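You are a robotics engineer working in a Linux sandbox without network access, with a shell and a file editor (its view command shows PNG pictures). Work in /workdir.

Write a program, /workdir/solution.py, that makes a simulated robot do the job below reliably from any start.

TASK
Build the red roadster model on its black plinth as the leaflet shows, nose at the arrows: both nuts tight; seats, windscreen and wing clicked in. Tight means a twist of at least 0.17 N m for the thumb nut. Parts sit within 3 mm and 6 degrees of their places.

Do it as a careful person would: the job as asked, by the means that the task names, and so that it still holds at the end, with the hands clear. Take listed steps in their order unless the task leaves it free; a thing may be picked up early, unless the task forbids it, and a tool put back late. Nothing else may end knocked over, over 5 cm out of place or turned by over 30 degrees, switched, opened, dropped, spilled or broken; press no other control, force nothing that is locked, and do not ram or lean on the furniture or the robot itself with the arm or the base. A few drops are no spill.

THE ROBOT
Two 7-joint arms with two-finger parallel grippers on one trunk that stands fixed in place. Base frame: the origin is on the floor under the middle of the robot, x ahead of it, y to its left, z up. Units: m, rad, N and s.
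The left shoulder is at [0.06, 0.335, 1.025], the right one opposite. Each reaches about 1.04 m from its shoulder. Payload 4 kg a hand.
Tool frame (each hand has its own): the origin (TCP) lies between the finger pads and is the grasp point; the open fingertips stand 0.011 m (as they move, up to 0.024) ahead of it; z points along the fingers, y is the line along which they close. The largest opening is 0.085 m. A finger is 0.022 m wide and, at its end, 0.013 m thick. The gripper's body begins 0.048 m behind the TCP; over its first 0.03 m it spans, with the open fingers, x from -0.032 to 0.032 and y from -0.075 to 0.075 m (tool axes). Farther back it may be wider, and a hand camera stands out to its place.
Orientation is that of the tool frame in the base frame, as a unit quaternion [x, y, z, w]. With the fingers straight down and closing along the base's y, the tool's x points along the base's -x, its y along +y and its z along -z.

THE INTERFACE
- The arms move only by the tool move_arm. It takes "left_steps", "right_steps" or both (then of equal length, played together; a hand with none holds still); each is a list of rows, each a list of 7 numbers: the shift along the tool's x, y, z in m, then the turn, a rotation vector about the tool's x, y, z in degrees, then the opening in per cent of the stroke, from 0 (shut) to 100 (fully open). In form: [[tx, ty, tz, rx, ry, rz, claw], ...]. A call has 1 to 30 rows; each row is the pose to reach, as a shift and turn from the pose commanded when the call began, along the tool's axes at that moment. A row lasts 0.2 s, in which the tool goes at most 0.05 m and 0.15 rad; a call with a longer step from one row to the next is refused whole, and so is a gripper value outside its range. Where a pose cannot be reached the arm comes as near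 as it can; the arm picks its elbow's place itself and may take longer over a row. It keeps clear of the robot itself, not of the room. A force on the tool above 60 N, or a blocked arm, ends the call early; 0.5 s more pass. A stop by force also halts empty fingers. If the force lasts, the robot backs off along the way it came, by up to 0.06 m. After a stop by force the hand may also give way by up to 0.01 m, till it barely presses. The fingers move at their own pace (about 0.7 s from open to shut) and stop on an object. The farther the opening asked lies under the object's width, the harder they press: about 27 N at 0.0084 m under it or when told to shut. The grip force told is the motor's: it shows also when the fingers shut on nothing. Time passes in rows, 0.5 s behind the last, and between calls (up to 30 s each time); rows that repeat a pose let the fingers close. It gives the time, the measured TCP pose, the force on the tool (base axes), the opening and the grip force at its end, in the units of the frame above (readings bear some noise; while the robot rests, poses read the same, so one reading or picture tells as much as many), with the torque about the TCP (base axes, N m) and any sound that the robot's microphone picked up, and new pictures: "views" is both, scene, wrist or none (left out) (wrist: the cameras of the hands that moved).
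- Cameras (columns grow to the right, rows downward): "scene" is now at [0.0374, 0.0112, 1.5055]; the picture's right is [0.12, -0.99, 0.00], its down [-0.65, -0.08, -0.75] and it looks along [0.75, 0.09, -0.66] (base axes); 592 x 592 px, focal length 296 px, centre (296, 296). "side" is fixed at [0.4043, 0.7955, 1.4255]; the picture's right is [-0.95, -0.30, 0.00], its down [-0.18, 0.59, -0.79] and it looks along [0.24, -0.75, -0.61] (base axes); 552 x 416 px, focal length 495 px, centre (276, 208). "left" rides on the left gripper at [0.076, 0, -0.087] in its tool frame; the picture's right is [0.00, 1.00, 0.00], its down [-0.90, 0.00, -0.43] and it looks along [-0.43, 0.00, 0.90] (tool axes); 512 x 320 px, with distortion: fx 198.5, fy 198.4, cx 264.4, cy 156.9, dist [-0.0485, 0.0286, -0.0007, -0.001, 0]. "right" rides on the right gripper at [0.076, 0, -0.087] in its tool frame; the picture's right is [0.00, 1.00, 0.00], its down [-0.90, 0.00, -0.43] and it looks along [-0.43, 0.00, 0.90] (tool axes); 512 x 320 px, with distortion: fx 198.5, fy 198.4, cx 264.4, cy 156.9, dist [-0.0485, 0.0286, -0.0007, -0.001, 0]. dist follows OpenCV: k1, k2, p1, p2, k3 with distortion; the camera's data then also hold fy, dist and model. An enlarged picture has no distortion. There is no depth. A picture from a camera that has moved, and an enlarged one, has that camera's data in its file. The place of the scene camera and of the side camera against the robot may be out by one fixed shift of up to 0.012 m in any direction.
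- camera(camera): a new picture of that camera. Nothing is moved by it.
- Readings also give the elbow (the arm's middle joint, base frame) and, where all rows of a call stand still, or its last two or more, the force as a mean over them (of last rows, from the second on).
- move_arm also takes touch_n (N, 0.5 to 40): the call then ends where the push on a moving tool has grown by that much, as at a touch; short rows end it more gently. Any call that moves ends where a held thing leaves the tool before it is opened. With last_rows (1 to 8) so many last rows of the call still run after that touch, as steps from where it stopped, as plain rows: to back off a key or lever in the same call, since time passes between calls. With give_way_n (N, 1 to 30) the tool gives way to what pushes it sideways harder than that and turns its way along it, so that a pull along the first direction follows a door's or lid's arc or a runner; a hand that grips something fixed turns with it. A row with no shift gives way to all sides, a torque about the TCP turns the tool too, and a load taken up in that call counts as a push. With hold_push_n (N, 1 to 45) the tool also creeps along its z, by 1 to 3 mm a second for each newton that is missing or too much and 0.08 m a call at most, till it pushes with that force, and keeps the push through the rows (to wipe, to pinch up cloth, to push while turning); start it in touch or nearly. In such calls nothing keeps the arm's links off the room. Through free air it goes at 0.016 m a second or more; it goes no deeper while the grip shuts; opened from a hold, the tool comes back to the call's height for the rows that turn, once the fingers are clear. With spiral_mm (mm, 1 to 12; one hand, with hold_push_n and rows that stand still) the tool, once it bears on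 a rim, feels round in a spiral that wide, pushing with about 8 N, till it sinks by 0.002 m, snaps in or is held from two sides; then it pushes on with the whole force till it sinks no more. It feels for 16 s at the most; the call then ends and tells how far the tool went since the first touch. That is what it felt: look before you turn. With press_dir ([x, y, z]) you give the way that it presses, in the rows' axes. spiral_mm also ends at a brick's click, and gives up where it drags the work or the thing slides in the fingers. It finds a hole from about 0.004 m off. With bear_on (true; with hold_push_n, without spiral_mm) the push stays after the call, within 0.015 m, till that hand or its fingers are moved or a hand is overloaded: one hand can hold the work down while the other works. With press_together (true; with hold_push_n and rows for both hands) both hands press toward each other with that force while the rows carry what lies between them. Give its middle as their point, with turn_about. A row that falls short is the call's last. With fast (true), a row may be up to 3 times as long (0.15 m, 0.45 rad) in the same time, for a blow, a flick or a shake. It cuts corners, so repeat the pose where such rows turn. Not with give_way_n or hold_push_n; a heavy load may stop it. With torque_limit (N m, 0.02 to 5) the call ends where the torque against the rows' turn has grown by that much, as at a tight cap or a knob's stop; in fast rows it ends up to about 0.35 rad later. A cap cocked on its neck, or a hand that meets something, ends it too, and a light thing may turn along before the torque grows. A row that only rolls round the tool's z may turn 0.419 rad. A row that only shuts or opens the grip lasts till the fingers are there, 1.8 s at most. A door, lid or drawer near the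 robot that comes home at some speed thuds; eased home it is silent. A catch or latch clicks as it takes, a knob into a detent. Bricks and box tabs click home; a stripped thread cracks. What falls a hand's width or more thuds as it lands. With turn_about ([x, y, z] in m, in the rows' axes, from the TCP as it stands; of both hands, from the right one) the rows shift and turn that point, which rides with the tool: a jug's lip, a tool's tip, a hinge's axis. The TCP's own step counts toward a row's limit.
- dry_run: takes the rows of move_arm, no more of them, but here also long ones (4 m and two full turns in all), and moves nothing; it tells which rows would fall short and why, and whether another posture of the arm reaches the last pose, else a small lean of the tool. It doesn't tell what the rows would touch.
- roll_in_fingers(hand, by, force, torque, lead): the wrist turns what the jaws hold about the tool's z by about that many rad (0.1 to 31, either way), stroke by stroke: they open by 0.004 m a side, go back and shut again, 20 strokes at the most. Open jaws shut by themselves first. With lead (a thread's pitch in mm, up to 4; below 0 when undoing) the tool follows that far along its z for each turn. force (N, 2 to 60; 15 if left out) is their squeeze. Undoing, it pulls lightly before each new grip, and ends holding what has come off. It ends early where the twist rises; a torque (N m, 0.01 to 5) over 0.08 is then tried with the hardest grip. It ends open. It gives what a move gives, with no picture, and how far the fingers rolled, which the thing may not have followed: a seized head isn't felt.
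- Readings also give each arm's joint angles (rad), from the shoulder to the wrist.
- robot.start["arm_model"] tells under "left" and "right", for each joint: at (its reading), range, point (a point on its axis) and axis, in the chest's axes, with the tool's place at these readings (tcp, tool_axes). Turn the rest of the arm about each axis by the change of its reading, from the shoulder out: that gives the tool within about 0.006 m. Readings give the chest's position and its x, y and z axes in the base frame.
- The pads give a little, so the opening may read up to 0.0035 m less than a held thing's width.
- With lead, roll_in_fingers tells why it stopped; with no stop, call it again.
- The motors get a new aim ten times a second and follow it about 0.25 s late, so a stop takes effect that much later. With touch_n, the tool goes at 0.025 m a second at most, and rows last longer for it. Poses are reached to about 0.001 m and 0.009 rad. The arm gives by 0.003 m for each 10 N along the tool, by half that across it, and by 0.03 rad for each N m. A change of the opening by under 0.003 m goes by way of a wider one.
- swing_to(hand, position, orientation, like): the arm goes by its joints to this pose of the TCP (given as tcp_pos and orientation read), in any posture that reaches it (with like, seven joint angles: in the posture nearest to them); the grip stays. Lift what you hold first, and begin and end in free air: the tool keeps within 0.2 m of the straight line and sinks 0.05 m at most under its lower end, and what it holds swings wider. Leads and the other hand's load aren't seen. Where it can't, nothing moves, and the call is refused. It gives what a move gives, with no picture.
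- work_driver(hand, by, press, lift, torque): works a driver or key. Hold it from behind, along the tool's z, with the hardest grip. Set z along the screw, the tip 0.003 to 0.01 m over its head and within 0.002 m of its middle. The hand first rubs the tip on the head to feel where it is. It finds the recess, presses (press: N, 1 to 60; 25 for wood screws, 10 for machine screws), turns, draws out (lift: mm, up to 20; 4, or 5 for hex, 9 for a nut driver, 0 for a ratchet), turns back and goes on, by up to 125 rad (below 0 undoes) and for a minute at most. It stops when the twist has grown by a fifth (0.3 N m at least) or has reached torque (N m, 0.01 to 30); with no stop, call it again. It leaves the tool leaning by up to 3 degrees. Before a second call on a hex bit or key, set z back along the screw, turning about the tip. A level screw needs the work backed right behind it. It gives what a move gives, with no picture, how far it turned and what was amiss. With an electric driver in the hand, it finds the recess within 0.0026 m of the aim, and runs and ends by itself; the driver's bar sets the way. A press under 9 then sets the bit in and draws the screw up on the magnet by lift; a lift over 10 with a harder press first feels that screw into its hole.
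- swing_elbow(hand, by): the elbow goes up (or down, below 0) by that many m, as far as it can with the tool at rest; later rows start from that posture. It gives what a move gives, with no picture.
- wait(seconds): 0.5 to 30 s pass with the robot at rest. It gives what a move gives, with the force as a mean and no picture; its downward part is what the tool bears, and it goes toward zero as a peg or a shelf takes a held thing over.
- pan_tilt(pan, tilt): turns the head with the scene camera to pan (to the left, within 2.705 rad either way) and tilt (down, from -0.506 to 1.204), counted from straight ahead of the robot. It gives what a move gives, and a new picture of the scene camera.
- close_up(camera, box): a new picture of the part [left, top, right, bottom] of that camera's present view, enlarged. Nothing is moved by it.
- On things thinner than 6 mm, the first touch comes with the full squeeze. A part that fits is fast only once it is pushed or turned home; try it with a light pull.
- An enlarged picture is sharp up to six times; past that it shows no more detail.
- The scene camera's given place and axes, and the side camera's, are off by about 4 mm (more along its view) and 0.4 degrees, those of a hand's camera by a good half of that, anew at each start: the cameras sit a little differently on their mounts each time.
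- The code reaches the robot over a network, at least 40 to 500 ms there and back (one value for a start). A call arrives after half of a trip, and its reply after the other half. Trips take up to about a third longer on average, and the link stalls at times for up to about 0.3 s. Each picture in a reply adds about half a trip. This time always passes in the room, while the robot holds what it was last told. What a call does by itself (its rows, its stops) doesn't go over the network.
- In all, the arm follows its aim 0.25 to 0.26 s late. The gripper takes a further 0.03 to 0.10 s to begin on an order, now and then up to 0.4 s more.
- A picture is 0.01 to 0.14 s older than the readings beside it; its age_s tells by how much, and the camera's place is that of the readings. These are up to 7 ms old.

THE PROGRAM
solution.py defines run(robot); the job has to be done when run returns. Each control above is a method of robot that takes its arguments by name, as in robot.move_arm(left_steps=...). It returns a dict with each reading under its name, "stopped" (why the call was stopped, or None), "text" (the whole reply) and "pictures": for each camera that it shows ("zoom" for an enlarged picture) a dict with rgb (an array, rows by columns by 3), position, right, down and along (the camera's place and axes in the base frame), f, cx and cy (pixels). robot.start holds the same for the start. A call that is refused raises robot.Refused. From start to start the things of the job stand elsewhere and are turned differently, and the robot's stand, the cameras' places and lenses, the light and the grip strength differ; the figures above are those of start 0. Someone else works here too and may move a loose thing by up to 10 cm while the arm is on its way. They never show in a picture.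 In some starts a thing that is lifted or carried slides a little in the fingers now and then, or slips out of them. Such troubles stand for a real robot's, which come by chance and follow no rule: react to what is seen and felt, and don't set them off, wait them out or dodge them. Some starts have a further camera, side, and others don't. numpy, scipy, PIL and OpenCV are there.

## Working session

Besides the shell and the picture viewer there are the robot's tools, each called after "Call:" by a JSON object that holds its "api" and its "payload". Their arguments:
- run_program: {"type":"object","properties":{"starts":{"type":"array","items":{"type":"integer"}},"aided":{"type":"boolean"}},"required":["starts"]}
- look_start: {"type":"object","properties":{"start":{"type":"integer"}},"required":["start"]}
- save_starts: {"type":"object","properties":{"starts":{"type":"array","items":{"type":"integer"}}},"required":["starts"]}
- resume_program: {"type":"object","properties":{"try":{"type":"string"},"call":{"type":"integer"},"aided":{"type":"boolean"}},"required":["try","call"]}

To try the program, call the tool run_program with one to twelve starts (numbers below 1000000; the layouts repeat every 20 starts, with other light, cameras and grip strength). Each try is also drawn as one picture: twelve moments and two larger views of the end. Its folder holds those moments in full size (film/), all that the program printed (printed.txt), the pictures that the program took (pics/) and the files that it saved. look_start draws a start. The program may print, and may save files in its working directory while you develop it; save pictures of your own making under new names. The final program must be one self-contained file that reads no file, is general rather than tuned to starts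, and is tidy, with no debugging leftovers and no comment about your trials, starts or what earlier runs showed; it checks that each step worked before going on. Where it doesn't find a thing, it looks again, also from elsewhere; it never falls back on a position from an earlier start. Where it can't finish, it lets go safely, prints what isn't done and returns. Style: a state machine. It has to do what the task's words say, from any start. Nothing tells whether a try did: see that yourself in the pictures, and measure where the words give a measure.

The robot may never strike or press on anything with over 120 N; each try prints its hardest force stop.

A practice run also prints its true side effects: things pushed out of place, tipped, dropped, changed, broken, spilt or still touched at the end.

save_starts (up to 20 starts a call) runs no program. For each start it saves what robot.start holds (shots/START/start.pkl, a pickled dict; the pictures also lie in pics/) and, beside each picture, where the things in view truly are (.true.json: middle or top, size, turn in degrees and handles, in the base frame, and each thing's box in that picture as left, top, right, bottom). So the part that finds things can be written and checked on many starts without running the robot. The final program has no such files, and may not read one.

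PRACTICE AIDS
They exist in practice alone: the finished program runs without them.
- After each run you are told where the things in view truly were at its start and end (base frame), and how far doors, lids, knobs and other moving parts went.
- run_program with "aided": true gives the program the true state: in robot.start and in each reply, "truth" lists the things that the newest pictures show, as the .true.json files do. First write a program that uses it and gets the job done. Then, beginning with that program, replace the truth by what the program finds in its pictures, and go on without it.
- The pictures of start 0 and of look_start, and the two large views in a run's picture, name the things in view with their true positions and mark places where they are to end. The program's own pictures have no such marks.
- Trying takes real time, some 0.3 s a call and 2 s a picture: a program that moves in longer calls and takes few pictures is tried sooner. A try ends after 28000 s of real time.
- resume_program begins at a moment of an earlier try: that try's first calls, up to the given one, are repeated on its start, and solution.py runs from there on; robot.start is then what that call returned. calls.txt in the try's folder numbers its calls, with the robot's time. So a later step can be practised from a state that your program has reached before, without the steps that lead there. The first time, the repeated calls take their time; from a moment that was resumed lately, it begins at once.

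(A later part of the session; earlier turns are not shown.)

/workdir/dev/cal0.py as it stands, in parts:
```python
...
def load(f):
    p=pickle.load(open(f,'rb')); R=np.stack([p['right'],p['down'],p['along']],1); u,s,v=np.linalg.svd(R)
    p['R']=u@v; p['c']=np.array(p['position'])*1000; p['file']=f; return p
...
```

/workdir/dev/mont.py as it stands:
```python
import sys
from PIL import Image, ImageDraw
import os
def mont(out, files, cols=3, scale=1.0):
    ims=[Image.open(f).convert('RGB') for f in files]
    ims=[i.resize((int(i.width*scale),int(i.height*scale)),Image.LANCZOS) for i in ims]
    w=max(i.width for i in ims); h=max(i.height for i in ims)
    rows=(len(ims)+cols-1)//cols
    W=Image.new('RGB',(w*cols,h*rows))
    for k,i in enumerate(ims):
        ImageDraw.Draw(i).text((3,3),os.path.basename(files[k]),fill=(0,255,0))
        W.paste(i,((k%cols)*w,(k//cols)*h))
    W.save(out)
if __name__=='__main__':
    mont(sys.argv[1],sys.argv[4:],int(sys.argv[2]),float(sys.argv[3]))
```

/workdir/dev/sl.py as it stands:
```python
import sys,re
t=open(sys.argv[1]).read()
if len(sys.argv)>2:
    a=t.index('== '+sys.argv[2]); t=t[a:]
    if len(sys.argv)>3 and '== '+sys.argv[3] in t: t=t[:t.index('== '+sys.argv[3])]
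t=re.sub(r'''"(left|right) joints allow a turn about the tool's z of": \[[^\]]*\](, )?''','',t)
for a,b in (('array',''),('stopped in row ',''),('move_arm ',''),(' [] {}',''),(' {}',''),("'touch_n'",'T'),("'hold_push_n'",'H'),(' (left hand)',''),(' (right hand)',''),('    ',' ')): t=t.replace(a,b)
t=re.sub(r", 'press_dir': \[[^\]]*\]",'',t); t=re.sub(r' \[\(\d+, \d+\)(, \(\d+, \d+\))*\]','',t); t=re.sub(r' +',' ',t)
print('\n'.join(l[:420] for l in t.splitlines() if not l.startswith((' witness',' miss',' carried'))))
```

Call:
{"api": "run_program", "payload": {"starts": [2,3,4,5,6,7], "aided": true}}

```text
start 2: the program ran to its end; ended at 82 s after 58 calls; force stops 0; side effects: none; picture: runs/014_start2/film.png
truly, at the start (base frame, m): model floor pan middle [0.743, 0.04, 0.764], turned -90.0 degrees; model wheel set middle [0.606, 0.394, 0.77], turned -90.0 degrees; model wheel set middle [0.766, 0.394, 0.77], turned -90.0 degrees; model centre console middle [0.629, -0.21, 0.761], turned -90.0 degrees; model dashboard middle [0.733, -0.176, 0.769], turned -90.0 degrees; model bonnet middle [0.563, 0.29, 0.763], turned -90.0 degrees; model rear deck middle [0.656, 0.29, 0.763], turned -90.0 degrees; left model flank middle [0.836, 0.208, 0.773], turned -90.0 degrees; right model flank middle [0.838, -0.128, 0.773], turned -90.0 degrees; model roll hoop middle [0.746, 0.29, 0.768], turned -90.0 degrees; model seat middle [0.559, -0.185, 0.774], turned -90.0 degrees; model seat middle [0.559, -0.253, 0.774], turned -90.0 degrees; thumb nut middle [0.556, -0.32, 0.753], turned -90.0 degrees; thumb nut middle [0.618, -0.32, 0.753], turned -90.0 degrees; model windscreen middle [0.733, -0.246, 0.766], turned -90.0 degrees; model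 rear wing middle [0.733, -0.315, 0.765], turned -90.0 degrees
truly, at the end (base frame, m): model floor pan middle [0.734, 0.068, 0.764], turned -90.0 degrees; model wheel set middle [0.606, 0.394, 0.77], turned -90.0 degrees; model wheel set middle [0.766, 0.394, 0.77], turned -90.0 degrees; model centre console middle [0.629, -0.21, 0.761], turned -90.0 degrees; model dashboard middle [0.733, -0.176, 0.769], turned -90.0 degrees; model bonnet middle [0.563, 0.29, 0.763], turned -90.0 degrees; model rear deck middle [0.656, 0.29, 0.763], turned -90.0 degrees; left model flank middle [0.836, 0.208, 0.773], turned -90.0 degrees; right model flank middle [0.838, -0.128, 0.773], turned -90.0 degrees; model roll hoop middle [0.746, 0.29, 0.768], turned -90.0 degrees; model seat middle [0.559, -0.185, 0.774], turned -90.0 degrees; model seat middle [0.559, -0.253, 0.774], turned -90.0 degrees; thumb nut middle [0.556, -0.32, 0.753], turned -90.0 degrees; thumb nut middle [0.618, -0.32, 0.753], turned -90.0 degrees; model windscreen middle [0.733, -0.246, 0.766], turned -90.0 degrees; model rear wing middle [0.733, -0.315, 0.765], turned -90.0 degrees
LOST
FAILED floor pan

start 3: the program ran to its end; ended at 89 s after 66 calls; force stops 0; side effects: none; picture: runs/014_start3/film.png
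truly, at the start (base frame, m): model floor pan middle [0.743, 0.04, 0.764], turned -90.0 degrees; model wheel set middle [0.606, 0.394, 0.77], turned -90.0 degrees; model wheel set middle [0.766, 0.394, 0.77], turned -90.0 degrees; model centre console middle [0.629, -0.21, 0.761], turned -90.0 degrees; model dashboard middle [0.733, -0.176, 0.769], turned -90.0 degrees; model bonnet middle [0.563, 0.29, 0.763], turned -90.0 degrees; model rear deck middle [0.656, 0.29, 0.763], turned -90.0 degrees; left model flank middle [0.836, 0.208, 0.773], turned -90.0 degrees; right model flank middle [0.838, -0.128, 0.773], turned -90.0 degrees; model roll hoop middle [0.746, 0.29, 0.768], turned -90.0 degrees; model seat middle [0.559, -0.185, 0.774], turned -90.0 degrees; model seat middle [0.559, -0.253, 0.774], turned -90.0 degrees; thumb nut middle [0.556, -0.32, 0.753], turned -90.0 degrees; thumb nut middle [0.618, -0.32, 0.753], turned -90.0 degrees; model windscreen middle [0.733, -0.246, 0.766], turned -90.0 degrees; model rear wing middle [0.733, -0.315, 0.765], turned -90.0 degrees
truly, at the end (base frame, m): model floor pan middle [0.759, 0.108, 0.764], turned -90.0 degrees; model wheel set middle [0.606, 0.394, 0.77], turned -90.0 degrees; model wheel set middle [0.766, 0.394, 0.77], turned -90.0 degrees; model centre console middle [0.629, -0.21, 0.761], turned -90.0 degrees; model dashboard middle [0.733, -0.176, 0.769], turned -90.0 degrees; model bonnet middle [0.563, 0.29, 0.763], turned -90.0 degrees; model rear deck middle [0.656, 0.29, 0.763], turned -90.0 degrees; left model flank middle [0.836, 0.208, 0.773], turned -90.0 degrees; right model flank middle [0.838, -0.128, 0.773], turned -90.0 degrees; model roll hoop middle [0.746, 0.29, 0.768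], turned -90.0 degrees; model seat middle [0.559, -0.185, 0.774], turned -90.0 degrees; model seat middle [0.559, -0.253, 0.774], turned -90.0 degrees; thumb nut middle [0.556, -0.32, 0.753], turned -90.0 degrees; thumb nut middle [0.618, -0.32, 0.753], turned -90.0 degrees; model windscreen middle [0.733, -0.246, 0.766], turned -90.0 degrees; model rear wing middle [0.733, -0.315, 0.765], turned -90.0 degrees
LOST
FAILED floor pan

start 4: the program ran to its end; ended at 301 s after 196 calls; force stops 0; side effects: none; picture: runs/014_start4/film.png
truly, at the start (base frame, m): model floor pan middle [0.743, 0.04, 0.764], turned -90.0 degrees; model wheel set middle [0.606, 0.394, 0.77], turned -90.0 degrees; model wheel set middle [0.766, 0.394, 0.77], turned -90.0 degrees; model centre console middle [0.629, -0.21, 0.761], turned -90.0 degrees; model dashboard middle [0.733, -0.176, 0.769], turned -90.0 degrees; model bonnet middle [0.563, 0.29, 0.763], turned -90.0 degrees; model rear deck middle [0.656, 0.29, 0.763], turned -90.0 degrees; left model flank middle [0.836, 0.208, 0.773], turned -90.0 degrees; right model flank middle [0.838, -0.128, 0.773], turned -90.0 degrees; model roll hoop middle [0.746, 0.29, 0.768], turned -90.0 degrees; model seat middle [0.559, -0.185, 0.774], turned -90.0 degrees; model seat middle [0.559, -0.253, 0.774], turned -90.0 degrees; thumb nut middle [0.556, -0.32, 0.753], turned -90.0 degrees; thumb nut middle [0.618, -0.32, 0.753], turned -90.0 degrees; model windscreen middle [0.733, -0.246, 0.766], turned -90.0 degrees; model rear wing middle [0.733, -0.315, 0.765], turned -90.0 degrees
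truly, at the end (base frame, m): model floor pan middle [0.743, 0.04, 0.764], turned -90.0 degrees; model wheel set middle [0.513, 0.744, 0.75], turned -81.0 degrees; model wheel set middle [0.766, 0.394, 0.77], turned -90.0 degrees; model centre console middle [0.629, -0.21, 0.761], turned -90.0 degrees; model dashboard middle [0.73, -0.157, 0.769], turned -88.0 degrees; model bonnet middle [0.565, 0.285, 0.763], turned -90.0 degrees; model rear deck middle [0.656, 0.289, 0.763], turned -90.0 degrees; left model flank middle [0.836, 0.208, 0.773], turned -90.0 degrees; right model flank middle [0.838, -0.128, 0.773], turned -90.0 degrees; model roll hoop middle [0.718, 0.248, 0.75], turned 15.0 degrees; model seat middle [0.549, -0.167, 0.762], turned -36.0 degrees; model seat middle [0.559, -0.253, 0.774], turned -90.0 degrees; thumb nut middle [0.556, -0.32, 0.753], turned -90.0 degrees; thumb nut middle [0.619, -0.293, 0.753], turned -90.0 degrees; model windscreen middle [0.731, -0.221, 0.759], turned 92.0 degrees; model rear wing middle [0.733, -0.315, 0.765], turned -90.0 degrees
": "model wheel set", "centre": [0.766, 0.394, 0.77], "size": [0.044, 0.124, 0.044], "yaw": -90.0, "tilt": 3, "foot_top_z": [0.747, 0.793]}, {"name": "model centre console", "centre": [0.629, -0.21, 0.761], "size": [0.05, 0.012, 0.026], "yaw": -90.0, "tilt": 0, "foot_top_z": [0.748, 0.774]}, {"name

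start 5: the program ran to its end; ended at 296 s after 169 calls; force stops 0; side effects: none; picture: runs/014_start5/film.png
truly, at the start (base frame, m): model floor pan middle [0.743, 0.04, 0.764], turned -90.0 degrees; model wheel set middle [0.606, 0.394, 0.77], turned -90.0 degrees; model wheel set middle [0.766, 0.394, 0.77], turned -90.0 degrees; model centre console middle [0.629, -0.21, 0.761], turned -90.0 degrees; model dashboard middle [0.733, -0.176, 0.769], turned -90.0 degrees; model bonnet middle [0.563, 0.29, 0.763], turned -90.0 degrees; model rear deck middle [0.656, 0.29, 0.763], turned -90.0 degrees; left model flank middle [0.836, 0.208, 0.773], turned -90.0 degrees; right model flank middle [0.838, -0.128, 0.773], turned -90.0 degrees; model roll hoop middle [0.746, 0.29, 0.768], turned -90.0 degrees; model seat middle [0.559, -0.185, 0.774], turned -90.0 degrees; model seat middle [0.559, -0.253, 0.774], turned -90.0 degrees; thumb nut middle [0.556, -0.32, 0.753], turned -90.0 degrees; thumb nut middle [0.618, -0.32, 0.753], turned -90.0 degrees; model windscreen middle [0.733, -0.246, 0.766], turned -90.0 degrees; model rear wing middle [0.733, -0.315, 0.765], turned -90.0 degrees
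truly, at the end (base frame, m): model floor pan middle [0.743, 0.04, 0.764], turned -90.0 degrees; model wheel set middle [0.606, 0.394, 0.77], turned -90.0 degrees; model wheel set middle [0.799, 0.394, 0.77], turned -89.0 degrees; model centre console middle [0.632, -0.186, 0.761], turned -92.0 degrees; model dashboard middle [0.733, -0.176, 0.769], turned -90.0 degrees; model bonnet middle [0.563, 0.29, 0.763], turned -90.0 degrees; model rear deck middle [0.659, 0.289, 0.763], turned -90.0 degrees; left model flank middle [0.816, 0.206, 0.773], turned -92.0 degrees; right model flank middle [0.838, -0.128, 0.773], turned -90.0 degrees; model roll hoop middle [0.746, 0.29, 0.768], turned -90.0 degrees; model seat middle [0.559, -0.185, 0.774], turned -90.0 degrees; model seat middle [0.565, -0.234, 0.774], turned -90.0 degrees; thumb nut middle [0.555, -0.322, 0.753], turned -90.0 degrees; thumb nut middle [0.618, -0.32, 0.753], turned -90.0 degrees; model windscreen middle [0.733, -0.246, 0.766], turned -90.0 degrees; model rear wing middle [0.739, -0.397, 0.756], turned 89.0 degrees
: "model wheel set", "centre": [0.799, 0.394, 0.77], "size": [0.044, 0.124, 0.044], "yaw": -89.0, "tilt": 51, "foot_top_z": [0.739, 0.801]}, {"name": "model centre console", "centre": [0.632, -0.186, 0.761], "size": [0.05, 0.012, 0.026], "yaw": -92.0, "tilt": 0, "foot_top_z": [0.748, 0.774]}, {"nam

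start 6: the program ran to its end; ended at 320 s after 168 calls; force stops 0; side effects: none; picture: runs/014_start6/film.png
truly, at the start (base frame, m): model floor pan middle [0.743, 0.04, 0.764], turned -90.0 degrees; model wheel set middle [0.606, 0.394, 0.77], turned -90.0 degrees; model wheel set middle [0.766, 0.394, 0.77], turned -90.0 degrees; model centre console middle [0.629, -0.21, 0.761], turned -90.0 degrees; model dashboard middle [0.733, -0.176, 0.769], turned -90.0 degrees; model bonnet middle [0.563, 0.29, 0.763], turned -90.0 degrees; model rear deck middle [0.656, 0.29, 0.763], turned -90.0 degrees; left model flank middle [0.836, 0.208, 0.773], turned -90.0 degrees; right model flank middle [0.838, -0.128, 0.773], turned -90.0 degrees; model roll hoop middle [0.746, 0.29, 0.768], turned -90.0 degrees; model seat middle [0.559, -0.185, 0.774], turned -90.0 degrees; model seat middle [0.559, -0.253, 0.774], turned -90.0 degrees; thumb nut middle [0.556, -0.32, 0.753], turned -90.0 degrees; thumb nut middle [0.618, -0.32, 0.753], turned -90.0 degrees; model windscreen middle [0.733, -0.246, 0.766], turned -90.0 degrees; model rear wing middle [0.733, -0.315, 0.765], turned -90.0 degrees
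truly, at the end (base frame, m): model floor pan middle [0.743, 0.04, 0.764], turned -90.0 degrees; model wheel set middle [0.606, 0.394, 0.77], turned -90.0 degrees; model wheel set middle [0.766, 0.394, 0.77], turned -90.0 degrees; model centre console middle [0.629, -0.209, 0.761], turned -90.0 degrees; model dashboard middle [0.73, -0.155, 0.769], turned -94.0 degrees; model bonnet middle [0.563, 0.29, 0.763], turned -90.0 degrees; model rear deck middle [0.656, 0.29, 0.763], turned -90.0 degrees; left model flank middle [0.836, 0.208, 0.773], turned -90.0 degrees; right model flank middle [0.816, -0.18, 0.773], turned -90.0 degrees; model roll hoop middle [0.723, 0.253, 0.75], turned -85.0 degrees; model seat middle [0.558, -0.186, 0.774], turned -84.0 degrees; model seat middle [0.559, -0.253, 0.774], turned -90.0 degrees; thumb nut middle [0.556, -0.32, 0.753], turned -90.0 degrees; thumb nut middle [0.618, -0.32, 0.753], turned -90.0 degrees; model windscreen middle [0.712, -0.185, 0.753], turned 87.0 degrees; model rear wing middle [0.72, -0.259, 0.768], turned 89.0 degrees
: "model wheel set", "centre": [0.766, 0.394, 0.77], "size": [0.044, 0.124, 0.044], "yaw": -90.0, "tilt": 3, "foot_top_z": [0.747, 0.793]}, {"name": "model centre console", "centre": [0.629, -0.209, 0.761], "size": [0.05, 0.012, 0.026], "yaw": -90.0, "tilt": 0, "foot_top_z": [0.748, 0.774]}, {"name

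start 7: the program ran to its end; ended at 383 s after 188 calls; force stops 0; side effects: none; picture: runs/014_start7/film.png
truly, at the start (base frame, m): model floor pan middle [0.743, 0.04, 0.764], turned -90.0 degrees; model wheel set middle [0.606, 0.394, 0.77], turned -90.0 degrees; model wheel set middle [0.766, 0.394, 0.77], turned -90.0 degrees; model centre console middle [0.629, -0.21, 0.761], turned -90.0 degrees; model dashboard middle [0.733, -0.176, 0.769], turned -90.0 degrees; model bonnet middle [0.563, 0.29, 0.763], turned -90.0 degrees; model rear deck middle [0.656, 0.29, 0.763], turned -90.0 degrees; left model flank middle [0.836, 0.208, 0.773], turned -90.0 degrees; right model flank middle [0.838, -0.128, 0.773], turned -90.0 degrees; model roll hoop middle [0.746, 0.29, 0.768], turned -90.0 degrees; model seat middle [0.559, -0.185, 0.774], turned -90.0 degrees; model seat middle [0.559, -0.253, 0.774], turned -90.0 degrees; thumb nut middle [0.556, -0.32, 0.753], turned -90.0 degrees; thumb nut middle [0.618, -0.32, 0.753], turned -90.0 degrees; model windscreen middle [0.733, -0.246, 0.766], turned -90.0 degrees; model rear wing middle [0.733, -0.315, 0.765], turned -90.0 degrees
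truly, at the end (base frame, m): model floor pan middle [0.726, 0.042, 0.764], turned -89.0 degrees; model wheel set middle [0.606, 0.394, 0.77], turned -90.0 degrees; model wheel set middle [0.766, 0.394, 0.77], turned -90.0 degrees; model centre console middle [0.629, -0.21, 0.761], turned -90.0 degrees; model dashboard middle [0.771, -0.146, 0.759], turned -41.0 degrees; model bonnet middle [0.566, 0.269, 0.763], turned -90.0 degrees; model rear deck middle [0.656, 0.29, 0.763], turned -90.0 degrees; left model flank middle [0.836, 0.208, 0.773], turned -90.0 degrees; right model flank middle [0.838, -0.128, 0.773], turned -90.0 degrees; model roll hoop middle [0.724, 0.314, 0.75], turned -63.0 degrees; model seat middle [0.559, -0.184, 0.774], turned -90.0 degrees; model seat middle [0.562, -0.276, 0.755], turned 75.0 degrees; thumb nut middle [0.556, -0.321, 0.753], turned -90.0 degrees; thumb nut middle [0.616, -0.315, 0.753], turned -90.0 degrees; model windscreen middle [0.712, -0.194, 0.753], turned 85.0 degrees; model rear wing middle [0.733, -0.316, 0.765], turned -90.0 degrees
": "model wheel set", "centre": [0.766, 0.394, 0.77], "size": [0.044, 0.124, 0.044], "yaw": -90.0, "tilt": 3, "foot_top_z": [0.747, 0.793]}, {"name": "model centre console", "centre": [0.629, -0.21, 0.761], "size": [0.05, 0.012, 0.026], "yaw": -90.0, "tilt": 0, "foot_top_z": [0.748, 0.774]}, {"name
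```

```bash
cd /workdir && python3 -c "
import cv2
for s in (4,6): print(cv2.imread(f'runs/014_start{s}/head1.jpg').shape)"; python3 dev/mont.py /tmp/m.png 1 0.62 runs/014_start4/head1.jpg runs/014_start7/head1.jpg; for s in 4 5 6 7; do python3 dev/sl.py runs/014_start$s/log.txt | grep -E "^==|TOUCH|left the|LOST|width|Error" | cut -c1-100 | grep -A2 -E "== (winds|wing|roll)" | tr '\n' '|'; echo; done
```

```text
(1152, 1706, 3)
(1147, 1708, 3)
== windscreen #100 215s real| width 2 2.1 F [-0.6 1.1 2.1]|== roll hoop #112 238s real| width 4.8 4.5 F [-0.4 -1.6 0.7]|
== wing #94 226s real| width 21.7 21.8 F [0.9 0.8 0.6]|== rear nut #107 253s real|
== windscreen #82 193s real| width 2 2.0 F [ 0.6 -0.1 -0.7]|== wing #94 223s real| width 21.7 22.0 F [0.5 0.2 0.6]|== roll hoop #106 249s real| width 4.8 4.8 F [0.6 0.8 0.6]|
== roll hoop #92 220s real| width 4.8 4.7 F [1.1 0.8 0.1]|== windscreen #104 253s real| width 2 2.0 F [ 1.4 -0.8 -0.7]|== dashboard #117 283s real|
```

View /tmp/m.png

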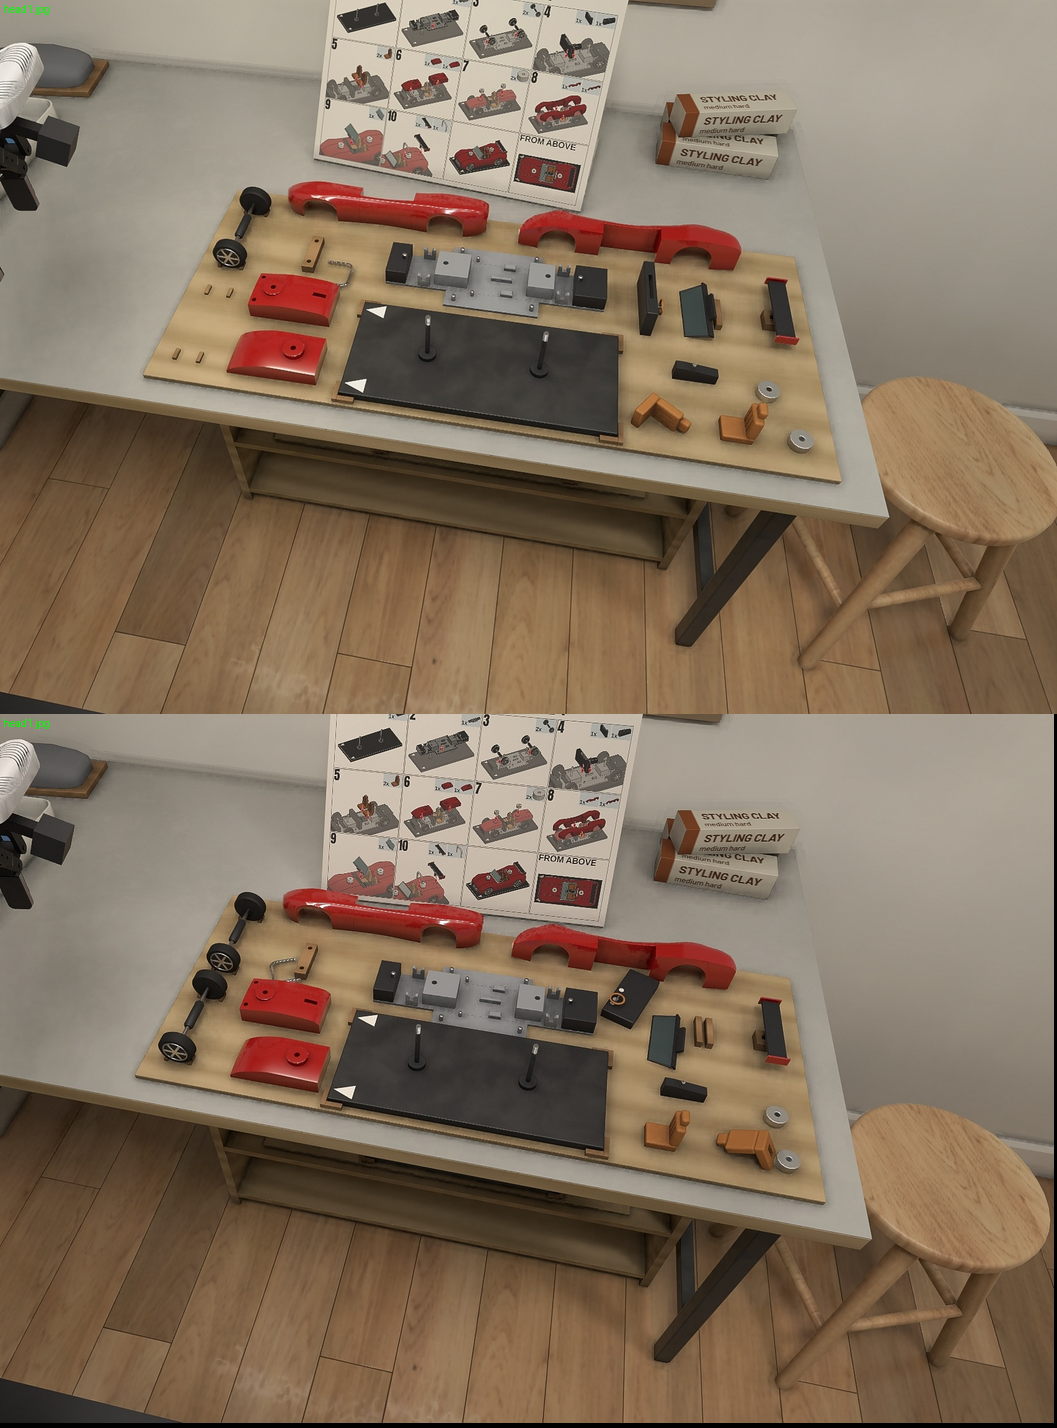

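```bash
cd /workdir && python3 - <<'E'
import pickle,glob
for f in sorted(glob.glob('runs/014_start*/drop*_0.pkl')):
    t=pickle.load(open(f,'rb'))['truth']; print(f[14:-6],t['name'][6:],t['centre'],t['yaw'],t['tilt'],t['foot_top_z'])
E
python3 dev/mont.py /tmp/m.png 4 0.45 runs/014_start4/drop{0,2,3,5}_1.jpg runs/014_start5/drop{0,4}_1.jpg runs/014_start6/drop{3,4}_1.jpg
```

```text
4/drop0 wheel set [0.513, 0.744, 0.75] -81.0 36 [0.706, 0.795]
4/drop1 dashboard [0.73, -0.157, 0.769] -88.0 0 [0.748, 0.791]
4/drop2 roll hoop [0.718, 0.248, 0.75] 15.0 90 [0.748, 0.753]
4/drop3 seat [0.549, -0.167, 0.762] -36.0 90 [0.748, 0.777]
4/drop4 nut [0.619, -0.293, 0.753] -90.0 0 [0.748, 0.759]
4/drop5 windscreen [0.731, -0.221, 0.759] 92.0 148 [0.738, 0.781]
5/drop0 wheel set [0.799, 0.394, 0.77] -89.0 51 [0.739, 0.801]
5/drop1 centre console [0.632, -0.186, 0.761] -92.0 0 [0.748, 0.774]
5/drop2 odel flank [0.816, 0.206, 0.773] -92.0 0 [0.748, 0.798]
5/drop3 seat [0.565, -0.234, 0.774] -90.0 0 [0.748, 0.801]
5/drop4 rear wing [0.739, -0.397, 0.756] 89.0 180 [0.74, 0.773]
6/drop0 dashboard [0.73, -0.155, 0.769] -94.0 0 [0.748, 0.791]
6/drop1 model flank [0.816, -0.18, 0.773] -90.0 0 [0.748, 0.798]
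6/drop2 roll hoop [0.723, 0.253, 0.75] -85.0 90 [0.748, 0.753]
6/drop3 windscreen [0.712, -0.185, 0.753] 87.0 130 [0.733, 0.773]
6/drop4 rear wing [0.72, -0.259, 0.768] 89.0 159 [0.748, 0.788]
7/drop0 floor pan [0.726, 0.042, 0.764] -89.0 0 [0.748, 0.78]
7/drop1 dashboard [0.771, -0.146, 0.759] -41.0 90 [0.748, 0.769]
7/drop2 bonnet [0.566, 0.269, 0.763] -90.0 0 [0.748, 0.778]
7/drop3 roll hoop [0.724, 0.314, 0.75] -63.0 90 [0.748, 0.753]
7/drop4 seat [0.562, -0.276, 0.755] 75.0 124 [0.725, 0.785]
7/drop5 windscreen [0.712, -0.194, 0.753] 85.0 130 [0.733, 0.773]Traceback (most recent call last):
  File "/workdir/dev/mont.py", line 15, in <module>
    mont(sys.argv[1],sys.argv[4:],int(sys.argv[2]),float(sys.argv[3]))
    ~~~~^^^^^^^^^^^^^^^^^^^^^^^^^^^^^^^^^^^^^^^^^^^^^^^^^^^^^^^^^^^^^^
  File "/workdir/dev/mont.py", line 5, in mont
    ims=[Image.open(f).convert('RGB') for f in files]
         ~~~~~~~~~~^^^
    fp = builtins.open(filename, "rb")
FileNotFoundError: [Errno 2] No such file or directory: 'runs/014_start5/drop0_1.jpg'
```

View /tmp/m.png

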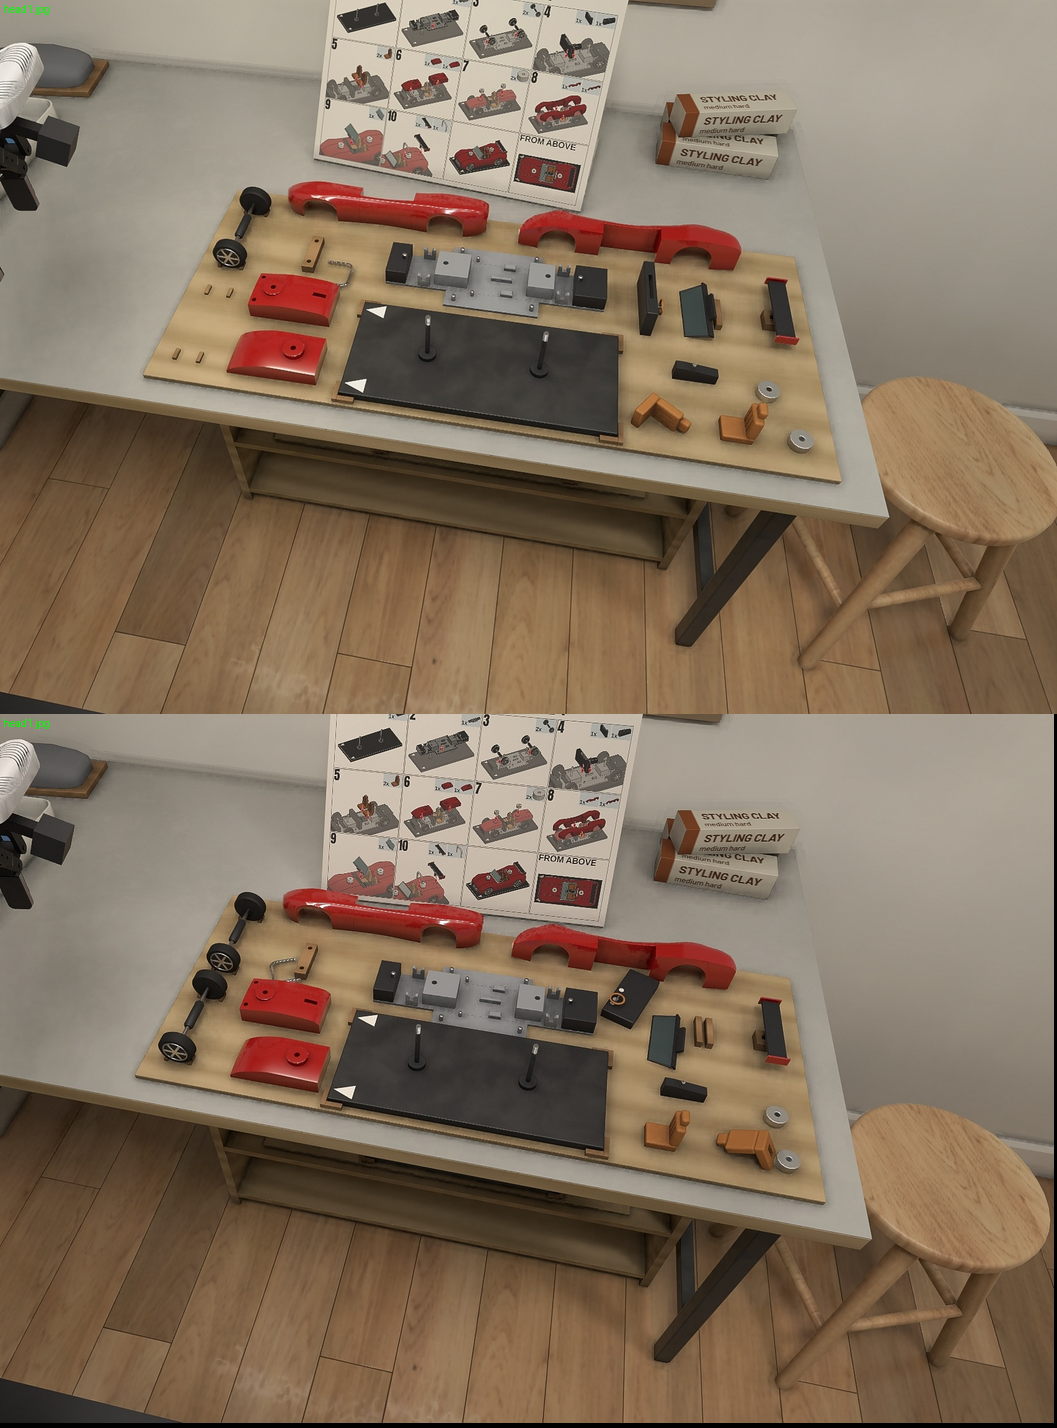

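```bash
cd /workdir; wc -l src/* dev/*.py; cat src/a_geometry.py
```

```text
   262 src/a_geometry.py
   230 src/b_parts.tpl
   272 src/c_vision.py
   228 src/d_robot.py
   159 src/e_kit.py
   222 src/f_work.py
    88 dev/asm1.py
   115 dev/base.py
    13 dev/build.py
   265 dev/c_vision_old.py
    53 dev/cal0.py
    36 dev/exp1.py
    23 dev/exp2.py
   115 dev/exp3.py
    27 dev/fine.py
    11 dev/gfit.py
    23 dev/load.py
    79 dev/log.py
    15 dev/mont.py
    20 dev/off.py
    28 dev/ortho.py
   105 dev/pfit.py
     9 dev/sl.py
     7 dev/tail.py
    53 dev/under.py
  2458 total
"""Builds the roadster model on its plinth.

Every part is known by its shape alone. The head camera proposes where a part lies, a hand
camera measures it by fitting the shape's edges, and the same fit tells how the part sits in
the fingers, where its place on the car is, and whether it has arrived there.

Lengths are in mm and angles in degrees. A pose is a 4 x 4 matrix. The frame of every part is
that of the car: x to the nose, y to the car's left, z up.
"""
import functools
import itertools
from dataclasses import dataclass, field, replace

import cv2
import numpy as np
from scipy.ndimage import distance_transform_edt
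from scipy.spatial import ConvexHull
from scipy.spatial.transform import Rotation

# ---------------------------------------------------------------------------------------------
# Poses
# ---------------------------------------------------------------------------------------------

UP = np.array([0.0, 0.0, 1.0])


def unit(v):
    v = np.asarray(v, float)
    return v / np.maximum(np.linalg.norm(v, axis=-1, keepdims=True), 1e-12)


def frame(axes, origin):
    pose = np.eye(4)
    pose[:3, :3], pose[:3, 3] = axes, origin
    return pose


def shift(x=0.0, y=0.0, z=0.0):
    return frame(np.eye(3), (x, y, z))


def turn(x=0.0, y=0.0, z=0.0):
    """The turn by a rotation vector."""
    return frame(cv2.Rodrigues(np.radians([x, y, z]))[0], (0, 0, 0))


def step(six):
    """The pose that shifts by six[:3] and turns by the rotation vector six[3:]."""
    return shift(*six[:3]) @ turn(*six[3:])


def as_step(pose):
    return np.r_[pose[:3, 3], Rotation.from_matrix(pose[:3, :3]).as_rotvec(degrees=True)]


def inverse(pose):
    return np.linalg.inv(pose)


def carry(pose, points):
    return np.asarray(points, float) @ pose[:3, :3].T + pose[:3, 3]


def apart(a, b, at=(0, 0, 0)):
    """How far two poses of a thing differ: mm at its point `at`, and degrees."""
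    return (float(np.linalg.norm(carry(a, at) - carry(b, at))),
            float(np.linalg.norm(as_step(inverse(a) @ b)[3:])))


def heading(v):
    return float(np.degrees(np.arctan2(v[1], v[0])))


# ---------------------------------------------------------------------------------------------
# Shapes
# ---------------------------------------------------------------------------------------------

RED, DARK, GREY, ORANGE, BROWN, CHROME = range(6)


class Solid:
    """A convex body: the hull of some points, grown all round by a radius."""

    def __init__(self, points, colour, radius=0.0):
        self.points, self.colour, self.radius = np.array(points, float), colour, radius

    def hull(self):
        """The bounding planes, and the edges as (corner, corner, normal, normal)."""
        hull = ConvexHull(self.points)
        normals, edges = hull.equations[:, :3], []
        for face, (corners, neighbours) in enumerate(zip(hull.simplices, hull.neighbors)):
            for k, other in enumerate(neighbours):
                if face < other and normals[face] @ normals[other] < 0.99999:
                    edges.append((corners[k - 1], corners[k - 2], normals[face], normals[other]))
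        keep = np.unique(hull.equations.round(4), axis=0, return_index=True)[1]
        return hull.equations[keep] - [0, 0, 0, self.radius], edges


class Mark:
    """A line drawn on a surface, or the rim of a hole in it."""

    def __init__(self, points, normal=UP):
        self.points, self.normal = np.array(points, float), np.array(normal, float)


def box(x0, x1, y0, y1, z0, z1, colour, radius=0.0):
    spans = [(min(a, b) + radius, max(a, b) - radius) for a, b in ((x0, x1), (y0, y1), (z0, z1))]
    return Solid(list(itertools.product(*spans)), colour, radius)


def circle(centre, radius, axis=2, n=24):
    angles = np.linspace(0, 2 * np.pi, n + 1)
    points = np.tile(np.array(centre, float), (n + 1, 1))
    points[:, axis - 2] += radius * np.cos(angles)
    points[:, axis - 1] += radius * np.sin(angles)
    return points


def lathe(centre, axis, rings, colour, n=24):
    """A turned body; rings are (place along the axis, radius)."""
    return Solid(np.vstack([circle(centre + at * np.eye(3)[axis], radius, axis, n)[1:]
                            for at, radius in rings]), colour)


def loft(sections, colour):
    return [Solid(np.vstack(pair), colour) for pair in zip(sections, sections[1:])]


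def tube(path, radius, colour):
    """A round rod, bent in one plane."""
    path = np.array(path, float)
    legs = unit(np.diff(path, axis=0))
    normal = unit(np.cross(legs[0], legs[1]))
    before, after = np.vstack([legs[:1], legs]), np.vstack([legs, legs[-1:]])
    mitres = np.cross(normal, before + after) / (1 + (before * after).sum(1, keepdims=True))
    ring = circle((0, 0, 0), radius, n=14)[1:]
    return loft([at + ring[:, :1] * normal + ring[:, 1:2] * mitre
                 for at, mitre in zip(path, mitres)], colour)


def outline(x0, x1, y0, y1, z0, z1=None):
    z1 = z0 if z1 is None else z1
    return Mark([(x0, y0, z0), (x1, y0, z1), (x1, y1, z1), (x0, y1, z0), (x0, y0, z0)])


class Shape:
    """Solids and marks, with points sampled along every edge that can show in a picture."""

    def __init__(self, solids, marks=(), spacing=1.5):
        self.solids, self.marks = solids, marks
        hulls = [solid.hull() for solid in solids]
        self.planes = np.vstack([planes for planes, _ in hulls])
        self.starts = np.cumsum([0] + [len(planes) for planes, _ in hulls[:-1]])
        lines, first = [], 0
        for solid, (_, edges) in zip(solids, hulls):
            lines += [(first + i, first + j, *n1, *n2, solid.radius, solid.colour, n1 @ n2 < 0.6)
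                      for i, j, n1, n2 in edges]
            first += len(solid.points)
        for mark in marks:
            lines += [(first + i, first + i + 1, *mark.normal, *mark.normal, 0, CHROME, True)
                      for i in range(len(mark.points) - 1)]
            first += len(mark.points)
        points = np.vstack([piece.points for piece in (*solids, *marks)])
        lines = np.array(lines, float)
        ends = lines[:, :2].astype(int)
        lengths = np.linalg.norm(points[ends[:, 1]] - points[ends[:, 0]], axis=1)
        counts = np.where(lengths < 0.3, 0, np.ceil(lengths / spacing)).astype(int)
        share = np.concatenate([(np.arange(n) + 0.5) / max(n, 1) for n in counts])[:, None]
        lines, ends = np.repeat(lines, counts, 0), np.repeat(ends, counts, 0)
        at = points[ends[:, 0]] * (1 - share) + points[ends[:, 1]] * share
        n1, n2, radius = lines[:, 2:5], lines[:, 5:8], lines[:, 8:9]
        bare = (np.all(n1 == n2, axis=1) | (np.minimum(self.gap(at + (radius + 0.4) * n1),
                                                       self.gap(at + (radius + 0.4) * n2)) > 0.3))
        self.ends, self.share, self.at = ends[bare], share[bare], at[bare]
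        self.tangent = unit(points[self.ends[:, 1]] - points[self.ends[:, 0]])
        self.n1, self.n2, self.radius = n1[bare], n2[bare], radius[bare]
        self.colour, self.crease = lines[bare, 9].astype(int), lines[bare, 10] > 0
        self.skin = self.at + self.radius * unit(self.n1 + self.n2)
        self.hull = self.skin[ConvexHull(self.skin).vertices]
        self.centre, self.size = (self.hull.min(0) + self.hull.max(0)) / 2, np.ptp(self.hull, axis=0)
        self.no_edges = Edges(*np.zeros((6, 0)))
        self.bounds = self.around(0)

    def around(self, margin):
        """The corners of a box that leaves a margin round the shape."""
        return self.centre + (self.size / 2 + margin) * list(itertools.product((-1, 1), repeat=3))

    def gap(self, points):
        """About how far each point is from the shape; below zero inside it."""
        heights = points @ self.planes[:, :3].T + self.planes[:, 3]
        return np.maximum.reduceat(heights, self.starts, axis=1).min(axis=1)

    def hides(self, points, eye):
        """Whether the shape lies between each point and the eye."""
        rays = eye - points
        aside = np.linalg.norm(np.cross(unit(rays), self.centre - eye), axis=1)
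        hidden = aside < np.linalg.norm(self.size) / 2
        if not hidden.any():
            return hidden
        height = points[hidden] @ self.planes[:, :3].T + self.planes[:, 3]
        slope = rays[hidden] @ self.planes[:, :3].T
        slope[np.abs(slope) < 1e-9] = 1e-9
        cross = -height / slope
        enter = np.maximum.reduceat(np.where(slope < 0, cross, 0.0), self.starts, axis=1)
        leave = np.minimum.reduceat(np.where(slope > 0, cross, 1.0), self.starts, axis=1)
        hidden[hidden] = (enter < leave).any(axis=1)
        return hidden

    def edges_seen(self, pose, eye, screens=()):
        """The edge points that an eye sees of the shape at a pose; screens are (shape, pose)."""
        eye = carry(inverse(pose), eye)
        sight = unit(eye - self.at)
        facing1, facing2 = (self.n1 * sight).sum(1), (self.n2 * sight).sum(1)
        rim = facing1 * facing2 < 0
        index = np.flatnonzero(rim | (self.crease & (np.minimum(facing1, facing2) > 0.12)))
        rim, sight, tangent = rim[index], sight[index], self.tangent[index]
        mean = unit(self.n1[index] + self.n2[index])
        across = np.cross(tangent, sight)
        seen = np.linalg.norm(across, axis=1) > 0.25
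        across = unit(across) * np.sign((across * mean).sum(1, keepdims=True))
        outward = np.where(rim[:, None], across, mean)
        points = self.at[index] + self.radius[index] * outward
        probes = points + outward * (0.3 + 0.5 * self.radius[index]) + 0.3 * sight
        seen[seen] = ~self.hides(probes[seen], eye)
        for shape, place in screens:
            into = inverse(place) @ pose
            if shape is not self or np.linalg.norm(carry(into, self.centre) - self.centre) > 20:
                seen[seen] = ~shape.hides(carry(into, probes[seen]), carry(into, eye))
        weight = np.where(rim, 1.0, 0.6 / (1 + 3 * self.radius[index, 0]))
        return Edges(index, points, tangent, outward, rim, weight).pick(seen)


def clearance(one, pose, other, other_pose, enough=10.0):
    """About how far two shapes are from each other, up to `enough`; below zero if they overlap."""
    least = enough
    between = np.linalg.norm(carry(pose, one.centre) - carry(other_pose, other.centre))
    if between > (np.linalg.norm(one.size) + np.linalg.norm(other.size)) / 2 + enough:
        return least
    for a, b, into in ((one, other, inverse(other_pose) @ pose), (other, one, inverse(pose) @ other_pose)):
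        points = carry(into, a.skin)
        points = points[np.all(np.abs(points - b.centre) < b.size / 2 + enough, axis=1)]
        if len(points):
            least = min(least, b.gap(points).min())
    return float(least)


@dataclass
class Edges:
    index: np.ndarray
    points: np.ndarray
    tangent: np.ndarray
    outward: np.ndarray
    rim: np.ndarray
    weight: np.ndarray

    def pick(self, which):
        return Edges(*(values[which] for values in vars(self).values()))

    def some(self, count):
        """An even choice of so many points at most."""
        total = len(self.index)
        return self.pick(np.linspace(0, total - 1, min(count, total)).astype(int))
```

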